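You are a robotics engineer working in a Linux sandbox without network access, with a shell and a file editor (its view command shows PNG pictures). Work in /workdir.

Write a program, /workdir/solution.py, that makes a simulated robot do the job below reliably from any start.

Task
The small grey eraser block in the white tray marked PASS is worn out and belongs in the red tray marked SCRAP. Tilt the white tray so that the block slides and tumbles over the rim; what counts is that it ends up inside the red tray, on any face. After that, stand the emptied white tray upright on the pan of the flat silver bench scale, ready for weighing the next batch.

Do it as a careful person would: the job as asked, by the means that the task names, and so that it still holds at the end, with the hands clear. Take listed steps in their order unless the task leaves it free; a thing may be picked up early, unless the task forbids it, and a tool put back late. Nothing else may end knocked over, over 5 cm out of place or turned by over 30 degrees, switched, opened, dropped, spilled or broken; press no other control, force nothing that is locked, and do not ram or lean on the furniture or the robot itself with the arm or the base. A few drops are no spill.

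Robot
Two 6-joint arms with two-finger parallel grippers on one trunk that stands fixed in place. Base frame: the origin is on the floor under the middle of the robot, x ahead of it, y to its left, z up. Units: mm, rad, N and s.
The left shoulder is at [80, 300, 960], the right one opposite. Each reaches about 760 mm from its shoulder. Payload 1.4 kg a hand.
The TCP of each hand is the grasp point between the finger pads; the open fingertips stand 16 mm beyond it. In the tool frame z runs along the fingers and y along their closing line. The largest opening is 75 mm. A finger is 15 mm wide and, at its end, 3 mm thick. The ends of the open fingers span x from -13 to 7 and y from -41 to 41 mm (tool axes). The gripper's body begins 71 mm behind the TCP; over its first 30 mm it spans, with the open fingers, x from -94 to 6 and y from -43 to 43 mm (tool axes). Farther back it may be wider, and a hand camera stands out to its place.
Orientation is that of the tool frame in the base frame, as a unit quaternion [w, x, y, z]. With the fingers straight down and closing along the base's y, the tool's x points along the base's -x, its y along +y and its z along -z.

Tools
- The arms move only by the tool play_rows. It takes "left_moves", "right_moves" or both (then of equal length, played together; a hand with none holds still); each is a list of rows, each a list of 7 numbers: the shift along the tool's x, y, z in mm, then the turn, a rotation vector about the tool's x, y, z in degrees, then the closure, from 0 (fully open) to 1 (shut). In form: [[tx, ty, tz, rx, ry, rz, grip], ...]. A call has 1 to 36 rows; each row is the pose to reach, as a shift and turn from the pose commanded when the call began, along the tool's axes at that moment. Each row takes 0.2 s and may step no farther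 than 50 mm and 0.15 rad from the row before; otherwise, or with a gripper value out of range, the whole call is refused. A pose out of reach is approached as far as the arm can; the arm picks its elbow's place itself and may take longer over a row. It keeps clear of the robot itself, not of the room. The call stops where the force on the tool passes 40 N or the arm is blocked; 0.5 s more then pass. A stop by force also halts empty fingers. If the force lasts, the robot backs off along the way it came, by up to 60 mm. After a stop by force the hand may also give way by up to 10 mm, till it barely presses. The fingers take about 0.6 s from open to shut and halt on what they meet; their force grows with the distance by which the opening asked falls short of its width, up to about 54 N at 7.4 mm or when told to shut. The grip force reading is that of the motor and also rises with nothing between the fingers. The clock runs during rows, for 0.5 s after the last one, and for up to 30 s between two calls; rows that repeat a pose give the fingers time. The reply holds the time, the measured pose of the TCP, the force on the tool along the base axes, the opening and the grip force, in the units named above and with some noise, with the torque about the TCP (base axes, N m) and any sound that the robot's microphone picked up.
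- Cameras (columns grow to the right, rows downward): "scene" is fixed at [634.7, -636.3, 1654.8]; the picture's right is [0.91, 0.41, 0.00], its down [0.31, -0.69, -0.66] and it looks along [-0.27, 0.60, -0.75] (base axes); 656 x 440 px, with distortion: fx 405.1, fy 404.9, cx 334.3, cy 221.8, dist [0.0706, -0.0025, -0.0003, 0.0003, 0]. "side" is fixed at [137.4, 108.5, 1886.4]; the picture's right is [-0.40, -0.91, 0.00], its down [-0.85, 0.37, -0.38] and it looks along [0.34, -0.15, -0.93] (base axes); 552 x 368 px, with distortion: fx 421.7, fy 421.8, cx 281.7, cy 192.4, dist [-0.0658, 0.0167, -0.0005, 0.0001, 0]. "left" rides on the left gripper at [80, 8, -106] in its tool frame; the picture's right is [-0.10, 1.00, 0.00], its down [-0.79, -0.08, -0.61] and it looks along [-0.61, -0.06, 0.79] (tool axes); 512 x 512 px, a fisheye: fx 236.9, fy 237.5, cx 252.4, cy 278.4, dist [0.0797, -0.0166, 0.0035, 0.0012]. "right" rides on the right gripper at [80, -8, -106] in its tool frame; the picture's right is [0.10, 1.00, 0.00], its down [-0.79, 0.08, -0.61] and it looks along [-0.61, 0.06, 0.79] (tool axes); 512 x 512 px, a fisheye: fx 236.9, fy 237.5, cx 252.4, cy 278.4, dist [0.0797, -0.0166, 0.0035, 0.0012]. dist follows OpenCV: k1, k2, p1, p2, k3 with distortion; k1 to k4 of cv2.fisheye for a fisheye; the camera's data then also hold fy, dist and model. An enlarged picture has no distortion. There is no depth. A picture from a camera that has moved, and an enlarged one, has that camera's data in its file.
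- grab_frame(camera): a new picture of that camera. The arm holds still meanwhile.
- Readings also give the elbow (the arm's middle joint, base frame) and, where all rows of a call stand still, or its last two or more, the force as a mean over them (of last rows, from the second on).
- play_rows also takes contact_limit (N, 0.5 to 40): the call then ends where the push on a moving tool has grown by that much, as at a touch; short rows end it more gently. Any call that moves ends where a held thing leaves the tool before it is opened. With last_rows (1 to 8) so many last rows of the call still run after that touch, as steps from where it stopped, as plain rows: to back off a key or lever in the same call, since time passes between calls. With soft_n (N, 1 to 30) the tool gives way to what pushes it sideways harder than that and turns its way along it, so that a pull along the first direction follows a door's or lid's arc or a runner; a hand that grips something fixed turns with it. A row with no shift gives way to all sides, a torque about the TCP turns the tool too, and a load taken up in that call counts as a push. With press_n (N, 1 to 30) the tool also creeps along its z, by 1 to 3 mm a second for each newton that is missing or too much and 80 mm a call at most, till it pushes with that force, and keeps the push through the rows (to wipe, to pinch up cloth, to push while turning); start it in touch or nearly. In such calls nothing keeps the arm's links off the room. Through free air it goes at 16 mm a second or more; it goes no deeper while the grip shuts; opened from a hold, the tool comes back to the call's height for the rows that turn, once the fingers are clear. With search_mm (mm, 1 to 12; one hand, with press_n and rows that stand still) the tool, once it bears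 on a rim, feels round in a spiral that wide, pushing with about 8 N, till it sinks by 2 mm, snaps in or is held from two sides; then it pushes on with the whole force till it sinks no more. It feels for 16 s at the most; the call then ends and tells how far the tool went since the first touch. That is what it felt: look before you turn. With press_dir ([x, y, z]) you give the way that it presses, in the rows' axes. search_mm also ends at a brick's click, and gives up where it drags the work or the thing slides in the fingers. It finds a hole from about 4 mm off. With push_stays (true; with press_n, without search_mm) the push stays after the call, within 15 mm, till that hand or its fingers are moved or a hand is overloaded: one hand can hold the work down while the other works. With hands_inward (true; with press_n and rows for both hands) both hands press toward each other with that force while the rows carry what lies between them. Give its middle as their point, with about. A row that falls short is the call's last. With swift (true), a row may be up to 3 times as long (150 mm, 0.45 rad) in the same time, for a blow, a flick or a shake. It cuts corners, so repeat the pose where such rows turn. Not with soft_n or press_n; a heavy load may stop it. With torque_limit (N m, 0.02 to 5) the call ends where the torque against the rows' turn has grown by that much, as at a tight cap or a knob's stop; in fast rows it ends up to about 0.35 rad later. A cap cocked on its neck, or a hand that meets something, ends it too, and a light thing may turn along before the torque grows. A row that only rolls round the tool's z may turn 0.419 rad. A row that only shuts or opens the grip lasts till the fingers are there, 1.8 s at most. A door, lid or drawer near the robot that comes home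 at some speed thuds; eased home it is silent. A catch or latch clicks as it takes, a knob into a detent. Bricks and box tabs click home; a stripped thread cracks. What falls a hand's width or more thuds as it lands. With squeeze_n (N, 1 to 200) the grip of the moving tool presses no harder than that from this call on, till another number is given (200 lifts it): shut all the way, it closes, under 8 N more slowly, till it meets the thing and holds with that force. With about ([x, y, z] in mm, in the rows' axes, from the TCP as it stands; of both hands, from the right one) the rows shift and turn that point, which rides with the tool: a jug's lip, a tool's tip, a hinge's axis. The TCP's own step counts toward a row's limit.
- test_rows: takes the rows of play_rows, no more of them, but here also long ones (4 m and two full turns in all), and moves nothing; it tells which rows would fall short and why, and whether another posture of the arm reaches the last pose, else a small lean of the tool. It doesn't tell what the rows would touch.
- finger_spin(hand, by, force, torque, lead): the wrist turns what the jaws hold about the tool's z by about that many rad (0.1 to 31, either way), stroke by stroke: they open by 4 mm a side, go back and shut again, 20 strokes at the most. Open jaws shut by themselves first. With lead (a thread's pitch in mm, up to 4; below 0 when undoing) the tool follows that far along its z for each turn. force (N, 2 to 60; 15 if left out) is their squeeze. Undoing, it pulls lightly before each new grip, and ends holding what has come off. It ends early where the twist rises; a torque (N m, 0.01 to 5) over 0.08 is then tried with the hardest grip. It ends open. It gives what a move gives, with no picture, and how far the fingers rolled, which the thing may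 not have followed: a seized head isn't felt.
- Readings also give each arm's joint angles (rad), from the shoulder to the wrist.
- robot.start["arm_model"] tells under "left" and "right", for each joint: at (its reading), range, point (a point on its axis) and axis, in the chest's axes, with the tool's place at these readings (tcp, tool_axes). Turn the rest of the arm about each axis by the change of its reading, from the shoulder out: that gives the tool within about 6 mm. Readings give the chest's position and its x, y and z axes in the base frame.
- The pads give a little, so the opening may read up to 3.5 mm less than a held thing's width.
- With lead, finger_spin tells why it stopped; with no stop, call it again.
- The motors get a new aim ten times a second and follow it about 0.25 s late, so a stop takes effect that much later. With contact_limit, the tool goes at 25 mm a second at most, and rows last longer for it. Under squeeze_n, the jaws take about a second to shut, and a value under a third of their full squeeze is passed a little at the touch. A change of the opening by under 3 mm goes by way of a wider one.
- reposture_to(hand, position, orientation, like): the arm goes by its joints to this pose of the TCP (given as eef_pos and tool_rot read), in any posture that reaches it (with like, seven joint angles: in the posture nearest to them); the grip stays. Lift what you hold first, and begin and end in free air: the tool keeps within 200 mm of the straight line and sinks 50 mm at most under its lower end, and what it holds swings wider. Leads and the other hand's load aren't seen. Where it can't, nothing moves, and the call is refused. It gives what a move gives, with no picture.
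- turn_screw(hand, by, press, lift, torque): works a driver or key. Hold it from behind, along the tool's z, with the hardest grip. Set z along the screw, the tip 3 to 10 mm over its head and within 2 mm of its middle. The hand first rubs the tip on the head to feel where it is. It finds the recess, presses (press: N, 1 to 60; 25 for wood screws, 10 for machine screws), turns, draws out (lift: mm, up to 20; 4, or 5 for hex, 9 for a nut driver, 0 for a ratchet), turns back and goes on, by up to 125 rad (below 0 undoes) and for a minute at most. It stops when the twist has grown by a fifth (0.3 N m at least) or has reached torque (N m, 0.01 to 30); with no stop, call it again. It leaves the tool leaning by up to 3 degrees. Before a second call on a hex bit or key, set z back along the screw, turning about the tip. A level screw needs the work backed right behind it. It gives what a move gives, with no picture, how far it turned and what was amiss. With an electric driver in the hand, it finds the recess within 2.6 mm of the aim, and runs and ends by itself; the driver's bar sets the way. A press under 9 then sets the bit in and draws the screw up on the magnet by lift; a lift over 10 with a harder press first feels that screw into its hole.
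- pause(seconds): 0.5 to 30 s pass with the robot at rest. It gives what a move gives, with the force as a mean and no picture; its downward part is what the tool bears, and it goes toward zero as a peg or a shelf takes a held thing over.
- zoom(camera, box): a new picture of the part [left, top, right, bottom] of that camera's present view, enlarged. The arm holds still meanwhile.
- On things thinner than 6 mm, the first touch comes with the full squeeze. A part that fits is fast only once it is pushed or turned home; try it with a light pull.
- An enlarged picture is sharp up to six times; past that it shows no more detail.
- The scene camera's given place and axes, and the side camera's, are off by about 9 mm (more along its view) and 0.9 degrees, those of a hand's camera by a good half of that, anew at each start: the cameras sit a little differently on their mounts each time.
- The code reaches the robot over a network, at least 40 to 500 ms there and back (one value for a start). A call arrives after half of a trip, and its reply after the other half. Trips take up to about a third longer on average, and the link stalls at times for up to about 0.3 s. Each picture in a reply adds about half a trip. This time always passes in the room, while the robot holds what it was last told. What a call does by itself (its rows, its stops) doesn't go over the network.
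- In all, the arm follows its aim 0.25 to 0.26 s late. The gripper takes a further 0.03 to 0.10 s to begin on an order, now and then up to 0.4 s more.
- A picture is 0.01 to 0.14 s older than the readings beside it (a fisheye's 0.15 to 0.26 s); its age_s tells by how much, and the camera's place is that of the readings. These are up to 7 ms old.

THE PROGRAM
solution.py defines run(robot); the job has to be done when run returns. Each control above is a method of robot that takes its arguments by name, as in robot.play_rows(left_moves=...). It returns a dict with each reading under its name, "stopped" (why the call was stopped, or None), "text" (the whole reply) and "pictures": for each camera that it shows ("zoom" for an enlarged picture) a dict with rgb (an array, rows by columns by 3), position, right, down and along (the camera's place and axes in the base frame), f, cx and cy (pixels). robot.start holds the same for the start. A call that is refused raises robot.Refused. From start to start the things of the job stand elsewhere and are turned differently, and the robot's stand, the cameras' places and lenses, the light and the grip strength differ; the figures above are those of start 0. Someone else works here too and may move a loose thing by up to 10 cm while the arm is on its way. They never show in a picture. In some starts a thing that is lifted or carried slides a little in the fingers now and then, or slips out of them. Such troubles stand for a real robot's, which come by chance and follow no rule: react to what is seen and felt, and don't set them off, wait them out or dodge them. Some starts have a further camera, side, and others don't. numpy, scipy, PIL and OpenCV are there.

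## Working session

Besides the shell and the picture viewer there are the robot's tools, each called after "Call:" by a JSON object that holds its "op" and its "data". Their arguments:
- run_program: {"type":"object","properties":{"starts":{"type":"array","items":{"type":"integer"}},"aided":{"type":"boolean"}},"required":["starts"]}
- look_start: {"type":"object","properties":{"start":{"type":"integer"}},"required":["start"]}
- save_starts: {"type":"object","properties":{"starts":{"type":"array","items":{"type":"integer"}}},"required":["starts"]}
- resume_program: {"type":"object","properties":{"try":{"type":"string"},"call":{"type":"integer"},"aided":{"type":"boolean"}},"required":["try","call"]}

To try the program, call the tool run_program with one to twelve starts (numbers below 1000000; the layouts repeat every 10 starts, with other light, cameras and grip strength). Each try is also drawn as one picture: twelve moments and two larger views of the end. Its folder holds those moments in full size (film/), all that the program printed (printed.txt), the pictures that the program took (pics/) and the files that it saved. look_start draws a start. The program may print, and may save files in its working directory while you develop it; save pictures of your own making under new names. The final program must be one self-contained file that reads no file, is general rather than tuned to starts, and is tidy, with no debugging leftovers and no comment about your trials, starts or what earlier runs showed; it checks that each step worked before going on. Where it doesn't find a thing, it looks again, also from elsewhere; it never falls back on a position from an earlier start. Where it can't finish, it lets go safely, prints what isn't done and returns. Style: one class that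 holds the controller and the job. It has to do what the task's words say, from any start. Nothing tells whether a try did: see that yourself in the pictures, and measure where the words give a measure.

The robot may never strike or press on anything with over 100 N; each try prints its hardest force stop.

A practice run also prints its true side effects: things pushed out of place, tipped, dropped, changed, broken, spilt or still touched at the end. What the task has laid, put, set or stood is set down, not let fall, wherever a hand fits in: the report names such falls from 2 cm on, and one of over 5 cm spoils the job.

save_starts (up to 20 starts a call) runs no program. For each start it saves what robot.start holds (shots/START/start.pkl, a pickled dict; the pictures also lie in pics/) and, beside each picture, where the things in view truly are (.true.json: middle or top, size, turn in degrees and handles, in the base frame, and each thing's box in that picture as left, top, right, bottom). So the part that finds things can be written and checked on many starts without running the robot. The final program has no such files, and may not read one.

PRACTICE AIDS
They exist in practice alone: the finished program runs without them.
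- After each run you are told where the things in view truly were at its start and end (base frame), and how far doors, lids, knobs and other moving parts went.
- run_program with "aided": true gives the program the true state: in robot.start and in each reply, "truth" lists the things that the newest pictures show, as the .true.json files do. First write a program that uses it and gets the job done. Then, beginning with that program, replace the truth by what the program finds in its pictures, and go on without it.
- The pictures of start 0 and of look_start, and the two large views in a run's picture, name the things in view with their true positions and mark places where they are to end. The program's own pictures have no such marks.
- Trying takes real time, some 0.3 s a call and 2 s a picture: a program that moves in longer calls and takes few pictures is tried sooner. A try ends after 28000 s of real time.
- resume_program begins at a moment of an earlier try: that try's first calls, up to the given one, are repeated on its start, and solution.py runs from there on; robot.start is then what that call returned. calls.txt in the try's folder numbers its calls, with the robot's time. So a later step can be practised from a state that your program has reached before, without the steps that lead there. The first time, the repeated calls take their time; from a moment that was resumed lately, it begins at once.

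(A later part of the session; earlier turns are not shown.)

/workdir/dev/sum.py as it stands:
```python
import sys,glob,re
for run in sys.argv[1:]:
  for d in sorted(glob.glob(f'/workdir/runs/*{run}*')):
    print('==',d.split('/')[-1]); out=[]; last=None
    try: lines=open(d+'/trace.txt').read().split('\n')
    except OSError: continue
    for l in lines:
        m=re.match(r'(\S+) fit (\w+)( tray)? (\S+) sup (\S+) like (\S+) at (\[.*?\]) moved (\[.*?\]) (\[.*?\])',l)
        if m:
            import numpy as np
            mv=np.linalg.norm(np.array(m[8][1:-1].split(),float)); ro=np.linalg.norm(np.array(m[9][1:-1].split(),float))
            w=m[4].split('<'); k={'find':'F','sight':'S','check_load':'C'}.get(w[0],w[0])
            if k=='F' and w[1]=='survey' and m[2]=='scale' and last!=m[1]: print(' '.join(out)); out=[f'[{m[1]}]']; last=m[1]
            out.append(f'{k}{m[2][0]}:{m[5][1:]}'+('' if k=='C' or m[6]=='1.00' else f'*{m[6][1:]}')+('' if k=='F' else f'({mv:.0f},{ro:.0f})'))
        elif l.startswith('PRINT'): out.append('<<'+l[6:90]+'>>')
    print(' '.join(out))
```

Call:
{"op": "run_program", "data": {"starts": [0,4,23,35,19,26], "aided": true}}

```text
start 0: the program ran to its end; ended at 200 s after 151 calls; force stops 0; side effects: none; picture: runs/010_start0/film.png
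truly, at the start (base frame, mm): deck eraser block middle [500.0, 50.0, 921.0], turned -90.0 degrees; parts tray middle [542.0, -292.0, 917.0], turned -110.0 degrees; parts tray middle [500.0, 50.0, 917.0], turned -90.0 degrees; bench scale pan top [508.0, 280.0, 918.0], turned -90.0 degrees; bench scale tare button middle [404.0, 225.0, 919.0], slid to -0.0 (shut 0.0, open 2.0); bench scale middle [490.0, 280.0, 909.0], turned -90.0 degrees; suction cup middle [660.0, -110.0, 920.0], turned 10.0 degrees; torn suction cup middle [700.0, -180.0, 920.0], turned 10.0 degrees; dust roller middle [710.0, 449.0, 912.0], turned -90.0 degrees; test coupon middle [710.0, 150.0, 901.0], turned -82.0 degrees
truly, at the end (base frame, mm): deck eraser block middle [549.0, -288.0, 921.0], turned 107.0 degrees; parts tray middle [543.0, -292.0, 917.0], turned -110.0 degrees; parts tray middle [505.0, 283.0, 935.0], turned -88.0 degrees; bench scale pan top [508.0, 280.0, 918.0], turned -90.0 degrees; bench scale tare button middle [404.0, 225.0, 919.0], slid to -0.0 (shut 0.0, open 2.0); bench scale middle [490.0, 280.0, 909.0], turned -90.0 degrees
truly, parts that move: bench scale tare button slides from 0 (shut) to 2 (open) mm: -0 at the start, -0 to -0 on the way, -0 at the end; exposure timer turns from 0 (shut) to 180 (open) degrees: 0 at the start, 0 to 0 on the way, 0 at the end; exposure box start button slides from 0 (shut) to 4 (open) mm: -0 at the start, -0 to -0 on the way, -0 at the end; dust roller drum turns from 0 (shut) to 360 (open) degrees: -0 at the start, -0 to -0 on the way, -0 at the end; main switch turns from 0 (shut) to 90 (open) degrees: 90 at the start, 90 to 90 on the way, 90 at the end; number pad ok key slides from 0 (shut) to 2 (open) mm: -0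 at the start, -0 to -0 on the way, -0 at the end; number pad clear key slides from 0 (shut) to 2 (open) mm: -0 at the start, -0 to -0 on the way, -0 at the end
27.6 Trouble: the right arm stopped: stopped in row 11 (right hand): the held thing left the tool; the commanded pose is now the measured one.
169.4 Trouble: the tray has left the fingers.
191.2 Trouble: the tray has left the fingers.
196.9 Done.
offsets [array([-0. ,  1.3, -0.2, -1. ,  0.7,  1.5]), array([-0. ,  0.4,  0.5,  3.9, -4.3, -3.1])] cpu 25

start 4: the program ran to its end; ended at 74 s after 26 calls; force stops 0; side effects: none; picture: runs/010_start4/film.png
truly, at the start (base frame, mm): deck eraser block middle [600.0, 50.0, 921.0], turned -90.0 degrees; parts tray middle [540.0, -259.0, 917.0], turned 83.0 degrees; parts tray middle [600.0, 50.0, 917.0], turned -90.0 degrees; bench scale pan top [608.0, 280.0, 918.0], turned -90.0 degrees; bench scale tare button middle [504.0, 225.0, 919.0], slid to -0.0 (shut 0.0, open 2.0); bench scale middle [590.0, 280.0, 909.0], turned -90.0 degrees; dust roller middle [810.0, 449.0, 912.0], turned -90.0 degrees; test coupon middle [810.0, 150.0, 901.0], turned -82.0 degrees
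truly, at the end (base frame, mm): deck eraser block middle [600.0, 50.0, 921.0], turned -90.0 degrees; parts tray middle [540.0, -259.0, 917.0], turned 83.0 degrees; parts tray middle [600.0, 50.0, 917.0], turned -90.0 degrees; bench scale pan top [608.0, 280.0, 918.0], turned -90.0 degrees; bench scale tare button middle [504.0, 225.0, 919.0], slid to -0.0 (shut 0.0, open 2.0); bench scale middle [590.0, 280.0, 909.0], turned -90.0 degrees
truly, parts that move: bench scale tare button slides from 0 (shut) to 2 (open) mm: -0 at the start, -0 to -0 on the way, -0 at the end
8.9 Trouble: no way to pour is within reach.
8.9 Trouble: no way to pour is within reach.
8.9 Trouble: no way to pour is within reach.
8.9 Trouble: no way to pour is within reach.
8.9 Trouble: no way to pour is within reach.
8.9 Trouble: no way to pour is within reach.
8.9 Trouble: no way to pour is within reach.
8.9 Not done.
offsets [array([0., 0., 0., 0., 0., 0.]), array([0., 0., 0., 0., 0., 0.])] cpu 70

start 23: the program ran to its end; ended at 110 s after 76 calls; force stops 0; side effects: none; picture: runs/010_start23/film.png
truly, at the start (base frame, mm): deck eraser block middle [500.0, 0.0, 921.0], turned -90.0 degrees; parts tray middle [486.0, -238.0, 917.0], turned 121.0 degrees; parts tray middle [500.0, 0.0, 917.0], turned -90.0 degrees; bench scale pan top [508.0, 230.0, 918.0], turned -90.0 degrees; bench scale tare button middle [404.0, 175.0, 919.0], slid to -0.0 (shut 0.0, open 2.0); bench scale middle [490.0, 230.0, 909.0], turned -90.0 degrees; suction cup middle [660.0, -160.0, 920.0], turned 10.0 degrees; torn suction cup middle [700.0, -230.0, 920.0], turned 10.0 degrees; dust roller middle [710.0, 399.0, 912.0], turned -90.0 degrees; main switch middle [347.0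, 699.0, 800.0], turned to 90.0 degrees (shut 0.0, open 90.0)
truly, at the end (base frame, mm): deck eraser block middle [509.0, -239.0, 921.0], turned 121.0 degrees; parts tray middle [486.0, -238.0, 917.0], turned 121.0 degrees; parts tray middle [504.0, 227.0, 935.0], turned -91.0 degrees; bench scale pan top [508.0, 230.0, 918.0], turned -90.0 degrees; bench scale tare button middle [404.0, 175.0, 919.0], slid to -0.0 (shut 0.0, open 2.0); bench scale middle [490.0, 230.0, 909.0], turned -90.0 degrees
truly, parts that move: bench scale tare button slides from 0 (shut) to 2 (open) mm: -0 at the start, -0 to -0 on the way, -0 at the end; main switch turns from 0 (shut) to 90 (open) degrees: 90 at the start, 90 to 90 on the way, 90 at the end; dust roller drum turns from 0 (shut) to 360 (open) degrees: -0 at the start, -0 to -0 on the way, -0 at the end; number pad ok key slides from 0 (shut) to 2 (open) mm: -0 at the start, -0 to -0 on the way, -0 at the end; number pad clear key slides from 0 (shut) to 2 (open) mm: -0 at the start, -0 to -0 on the way, -0 at the end
106.3 Done.
offsets [array([-0. , -0.1, -0.4, -0.4,  1.7,  1.3]), array([-0. ,  1.1,  0.9,  2. , -0.3,  2.9])] cpu 13

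start 35: the program ran to its end; ended at 246 s after 141 calls; force stops 0; side effects: none; picture: runs/010_start35/film.png
truly, at the start (base frame, mm): deck eraser block middle [500.0, -100.0, 921.0], turned -90.0 degrees; parts tray middle [484.0, -443.0, 917.0], turned 68.0 degrees; parts tray middle [500.0, -100.0, 917.0], turned -90.0 degrees; bench scale pan top [508.0, 130.0, 918.0], turned -90.0 degrees; bench scale tare button middle [404.0, 75.0, 919.0], slid to -0.0 (shut 0.0, open 2.0); bench scale middle [490.0, 130.0, 909.0], turned -90.0 degrees; main switch middle [347.0, 599.0, 800.0], turned to 90.0 degrees (shut 0.0, open 90.0); suction cup middle [660.0, -260.0, 920.0], turned 10.0 degrees; dust roller middle [710.0, 299.0, 912.0], turned -90.0 degrees; torn suction cup middle [700.0, -330.0, 920.0], turned 10.0 degrees; test coupon middle [680.0, -140.0, 901.0], turned -104.0 degrees; suction cup middle [750.0, -270.0, 920.0], turned 10.0 degrees
truly, at the end (base frame, mm): deck eraser block middle [502.0, -450.0, 921.0], turned 78.0 degrees; parts tray middle [483.0, -442.0, 917.0], turned 68.0 degrees; parts tray middle [440.0, -69.0, 917.0], turned -91.0 degrees; bench scale pan top [508.0, 132.0, 918.0], turned -91.0 degrees; bench scale tare button middle [404.0, 78.0, 919.0], slid to -0.0 (shut 0.0, open 2.0); bench scale middle [490.0, 132.0, 909.0], turned -91.0 degrees; main switch middle [347.0, 599.0, 800.0], turned to 90.0 degrees (shut 0.0, open 90.0); suction cup middle [660.0, -260.0, 920.0], turned 10.0 degrees
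truly, parts that move: bench scale tare button slides from 0 (shut) to 2 (open) mm: -0 at the start, -0 to -0 on the way, -0 at the end; main switch turns from 0 (shut) to 90 (open) degrees: 90 at the start, 90 to 90 on the way, 90 at the end; exposure timer turns from 0 (shut) to 180 (open) degrees: 0 at the start, 0 to 0 on the way, 0 at the end; dust roller drum turns from 0 (shut) to 360 (open) degrees: -0 at the start, -0 to -0 on the way, -0 at the end
92.6 Trouble: the white tray is not where it was.
119.5 Trouble: the fingers missed the tray's wall.
147.9 Trouble: the fingers missed the tray's wall.
176.6 Trouble: the fingers missed the tray's wall.
205.4 Trouble: the fingers missed the tray's wall.
236.6 Trouble: the fingers missed the tray's wall.
246.2 Not done.
offsets [array([-0. ,  0.5,  0.2, -0.8, -1.5,  1.6]), array([ 0. , -0.4, -0.2,  0.6, -1.1,  0.8])] cpu 23

start 19: the program ran to its end; ended at 123 s after 81 calls; force stops 0; side effects: none; picture: runs/010_start19/film.png
truly, at the start (base frame, mm): deck eraser block middle [450.0, 0.0, 921.0], turned -90.0 degrees; parts tray middle [379.0, -252.0, 917.0], turned 25.0 degrees; parts tray middle [450.0, 0.0, 917.0], turned -90.0 degrees; bench scale pan top [458.0, 230.0, 918.0], turned -90.0 degrees; bench scale tare button middle [354.0, 175.0, 919.0], slid to -0.0 (shut 0.0, open 2.0); bench scale middle [440.0, 230.0, 909.0], turned -90.0 degrees; dust roller middle [660.0, 399.0, 912.0], turned -90.0 degrees; test coupon middle [660.0, 100.0, 901.0], turned -82.0 degrees
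truly, at the end (base frame, mm): deck eraser block middle [380.0, -251.0, 921.0], turned 127.0 degrees; parts tray middle [378.0, -251.0, 917.0], turned 25.0 degrees; parts tray middle [466.0, 226.0, 935.0], turned -89.0 degrees; bench scale pan top [458.0, 230.0, 918.0], turned -90.0 degrees; bench scale tare button middle [354.0, 175.0, 919.0], slid to -0.0 (shut 0.0, open 2.0); bench scale middle [440.0, 230.0, 909.0], turned -90.0 degrees; dust roller middle [660.0, 399.0, 912.0], turned -90.0 degrees; suction cup middle [610.0, -160.0, 920.0], turned 10.0 degrees; torn suction cup middle [650.0, -230.0, 920.0], turned 10.0 degrees
truly, parts that move: bench scale tare button slides from 0 (shut) to 2 (open) mm: -0 at the start, -0 to -0 on the way, -0 at the end; dust roller drum turns from 0 (shut) to 360 (open) degrees: -0 at the start, -0 to -0 on the way, -0 at the end; number pad ok key slides from 0 (shut) to 2 (open) mm: -0 at the start, -0 to -0 on the way, -0 at the end
79.1 Trouble: the white tray is not where it was.
119.1 Done.
offsets [array([-0. ,  0.7,  0.2,  0.2,  0.5, -0.4]), array([-0. ,  0.4,  0.6, -0.2,  0.9, -3.3])] cpu 13

start 26: the program ran to its end; ended at 108 s after 67 calls; force stops 0; side effects: none; picture: runs/010_start26/film.png
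truly, at the start (base frame, mm): deck eraser block middle [500.0, -100.0, 921.0], turned -90.0 degrees; parts tray middle [439.0, -288.0, 917.0], turned -37.0 degrees; parts tray middle [500.0, -100.0, 917.0], turned -90.0 degrees; bench scale pan top [508.0, 130.0, 918.0], turned -90.0 degrees; bench scale tare button middle [404.0, 75.0, 919.0], slid to -0.0 (shut 0.0, open 2.0); bench scale middle [490.0, 130.0, 909.0], turned -90.0 degrees; main switch middle [347.0, 599.0, 800.0], turned to 90.0 degrees (shut 0.0, open 90.0); dust roller middle [710.0, 299.0, 912.0], turned -90.0 degrees
truly, at the end (base frame, mm): deck eraser block middle [448.0, -291.0, 926.0], turned 112.0 degrees; parts tray middle [438.0, -286.0, 917.0], turned -37.0 degrees; parts tray middle [516.0, 130.0, 935.0], turned -90.0 degrees; bench scale pan top [508.0, 130.0, 918.0], turned -90.0 degrees; bench scale tare button middle [404.0, 75.0, 919.0], slid to -0.0 (shut 0.0, open 2.0); bench scale middle [490.0, 130.0, 909.0], turned -90.0 degrees; suction cup middle [660.0, -260.0, 920.0], turned 10.0 degrees
truly, parts that move: bench scale tare button slides from 0 (shut) to 2 (open) mm: -0 at the start, -0 to -0 on the way, -0 at the end; main switch turns from 0 (shut) to 90 (open) degrees: 90 at the start, 90 to 90 on the way, 90 at the end; dust roller drum turns from 0 (shut) to 360 (open) degrees: -0 at the start, -0 to -0 on the way, -0 at the end; number pad ok key slides from 0 (shut) to 2 (open) mm: -0 at the start, -0 to -0 on the way, -0 at the end; number pad clear key slides from 0 (shut) to 2 (open) mm: -0 at the start, -0 to -0 on the way, -0 at the end
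103.8 Done.
offsets [array([0. , 0.9, 0.3, 3.5, 1.2, 2. ]), array([-0. , -0.3, -0.5,  1.7, -0.4,  1.9])] cpu 10
```

```bash
cd /workdir && python3 dev/sum.py 010_start0 010_start35 010_start19 010_start23 010_start26; grep -n -A14 "stopped in row" runs/010_start0/trace.txt | cut -c1-220 | grep -v "zoom" | head -24
```

```text
== 010_start0

[8.8] Fs:.73 Fr:.78 Fw:.77 Sw:.71(22,7) Sw:.58(4,0) Cw:.60(1,1) <<Trouble: the right arm stopped: stopped in row 11 (right hand): the held thing left >>
[35.4] Fs:.75 Fr:.79 Fw:.79 Sw:.73(19,5) Sw:.59(4,1) Cw:.60(1,1) Cw:.59(4,5) Sr:.62(25,6) Cw:.47(3,1) Sr:.88(9,1) Cw:.58(2,1)
[93.8] Fs:.75 Fr:.79 Fw:.75 Sw:.67(25,2) Sw:.73(1,1) Cw:.60(3,0) Cw:.57(3,3) Ss:.89*.45(18,2) Cw:.59(1,0)
[125.4] Fs:.71 Fr:.79 Fw:.80 Sw:.68(6,2) Sw:.39*.82(16,2) Cw:.40(14,11) Cw:.69(11,13) Ss:.91*.45(23,2) Cw:.70(0,1)
[155.9] Fs:.64 Fr:.79 Fw:.26*.68 Fw:.78 Sw:.65(6,1) Sw:.64(1,0) <<Trouble: the tray has left the fingers.>>
[175.3] Fs:.63 Fr:.79 Fw:.79 Sw:.65(6,1) Sw:.69(1,1) Cw:.59(3,0) <<Trouble: the tray has left the fingers.>>
[196.9] Fs:.69 Fr:.79 Fw:.66 <<Done.>>
== 010_start35

[9.7] Fs:.28*.45 Fs:.77 Fr:.74 Fw:.76 Sw:.66(24,2) Sw:.46*.86(1,0) Cw:.50(11,1) Cw:.54(1,1) Sr:.74(32,1) Cw:.54(1,1) Sr:.87(7,1) Cw:.50(7,2)
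[78.5] Fs:.28*.45 Fs:.79 Fr:.74 Fw:.73 Sw:.58(39,2) Sw:.17*.02(18,3) <<Trouble: the white tray is not where it was.>>
[99.9] Fs:.42*.00 Fs:.78 Fr:.74 Fw:.71 Sw:.39(17,1) Sw:.37(2,1) <<Trouble: the fingers missed the tray's wall.>>
[129.2] Fs:.78 Fr:.74 Fw:.71 Sw:.41(14,1) Sw:.39(2,1) <<Trouble: the fingers missed the tray's wall.>>
[157.6] Fs:.79 Fr:.73 Fw:.71 Sw:.39(12,1) Sw:.36(2,0) <<Trouble: the fingers missed the tray's wall.>>
[186.5] Fs:.79 Fr:.73 Fw:.71 Sw:.40(12,1) Sw:.34(2,1) <<Trouble: the fingers missed the tray's wall.>>
[215.2] Fs:.28*.00 Fs:.36*.19 Fr:.74 Fw:.72 Fs:.86 Sw:.40(12,1) Sw:.39(1,1) <<Trouble: the fingers missed the tray's wall.>> <<Not done.>>
== 010_start19

[5.5] Fs:.88 Fr:.81 Fw:.82 Sw:.67(7,3) Sw:.52(2,0) Cw:.60(3,0) Cw:.57(3,2) Sr:.75(18,4) Cw:.59(1,1) Sr:.89(2,0) Cw:.57(7,1)
[68.1] Fs:.88 Fr:.81 Fw:.79 Sw:.66(30,4) Sw:.08*.04(17,3) <<Trouble: the white tray is not where it was.>>
[84.8] Fs:.90 Fr:.81 Fw:.81 Sw:.67(15,4) Sw:.54(2,0) Cw:.61(5,1) Cw:.56(2,0) Ss:.76*.45(15,3) Cw:.58(1,0)
[119.1] Fs:.89 Fr:.82 Fw:.77 <<Done.>>
== 010_start23

[9.1] Fs:.91 Fr:.80 Fw:.86 Sw:.53(21,7) Sw:.47*.95(2,2) Cw:.52(2,1) Cw:.54(1,1) Sr:.80(20,4) Cw:.54(1,1) Sr:.00*.00(0,0) Cw:.49(1,1)
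[70.0] Fs:.91 Fr:.79 Fw:.83 Sw:.67(21,3) Sw:.59(1,0) Cw:.56(3,1) Cw:.48(2,0) Ss:.55*.45(8,2) Fs:.00*.45 Fs:.38*.00 Fs:.48*.45 Fs:.34*.13 Fs:.00*.45 Fs:.36*.00 Fs:.60*.45 Fs:.36*.00 Fs:.64*.45 Fs:.58*.45 Fs:.90 Ss:.85*.45(15,2) Cw:.50(1,0)
[106.3] Fs:.81 Fr:.78 Fw:.78 <<Done.>>
== 010_start26

[5.4] Fs:.79 Fr:.74 Fw:.79 Sw:.59(12,3) Sw:.45*.73(1,0) Cw:.67(4,0) Cw:.47(4,2) Sr:.66(7,2) Cw:.39(5,2) Sr:.91(10,1) Cw:.52(4,2)
[66.0] Fs:.78 Fr:.69 Fw:.69 Sw:.52(37,6) Sw:.49(3,1) Cw:.63(3,0) Cw:.58(1,0) Ss:.84*.45(7,0) Cw:.57(1,0)
[103.8] Fs:.67 Fr:.71 Fw:.57*.95 <<Done.>>
25:27.6 play_rows move<follow<pour<empty_tray right n=29 at [443.1, -18.3, 1009.5] F [1.7, 0.3, 0.5] gap 0.0 41.8 ['stopped in row 11 (right hand): the held thing left the tool; the commanded pose is now the measured one
26:PRINT Trouble: the right arm stopped: stopped in row 11 (right hand): the held thing left the tool; the commanded pose is now the measured one.
27-29.0 play_rows move<set_fingers<release<recover right n=3 at [443.3, -18.4, 1009.6] F [2.2, 2.0, 2.7] gap 38.0 0.1 
28-30.8 play_rows move<settle<release<recover right n=5 at [463.2, -5.9, 1062.1] F [-11.8, -7.6, -10.0] gap 38.0 0.0 
29-35.4 play_rows move<park<release<recover right n=20 at [271.2, -354.5, 1093.1] F [0.6, -0.9, 2.7] gap 38.0 0.1 
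30-   pic scene scene look<survey<<module> [('deck ', [491.0, 23.0, 921.0], -92.0, 0), ('parts', [542.0, -292.0, 917.0], -110.0, 0), ('parts', [489.0, 21.0, 917.0], -90.0, 0), ('bench', [490.0, 280.0, 909.0], -90.0, 0)]
32-35.4 fit scale find<survey sup 0.75 like 1.00 at [481.3 296.4 901.3] moved [ 0.1  4.9 -6.2] [ 0.6 -0.1 -0.2]
34-35.4 fit red tray find<survey sup 0.79 like 1.00 at [ 539.  -283.9  905.2] moved [ 1.4 -2.8  3. ] [ 0.   0.2 -0.2]
36-35.4 fit white tray find<survey sup 0.79 like 1.00 at [485.2  26.6 910. ] moved [ 1.2 -0.7 -1.9] [0.1 0.4 0.1]
37-43.9 play_rows move<move_tool<pick<pour<empty_tray right n=21 at [426.2, 6.2, 1014.6] F [-4.3, -2.1, -1.4] gap 38.0 0.1 
38-   pic right right look<sight<pick<pour<empty_tray [('deck ', [491.0, 23.0, 921.0], -92.0, 0), ('parts', [542.0, -292.0, 917.0], -110.0, 0), ('parts', [489.0, 21.0, 917.0], -90.0, 0), ('bench', [490.0, 280.0, 909.0], 
39-43.9 fit white tray sight<pick<pour<empty_tray sup 0.73 like 1.00 at [487.1  17.6 899.6] moved [  4.  -18.2  -0.4] [ 0.1  0.4 -4.6]
40-45.5 play_rows move<settle<pick<pour<empty_tray right n=4 at [426.8, 1.9, 972.2] F [8.3, 3.9, 1.7] gap 38.0 0.0 
```

```bash
cd /workdir && python3 dev/view.py 010_start35 'white.*sight<' 60 260
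```

```text
(no output)
```

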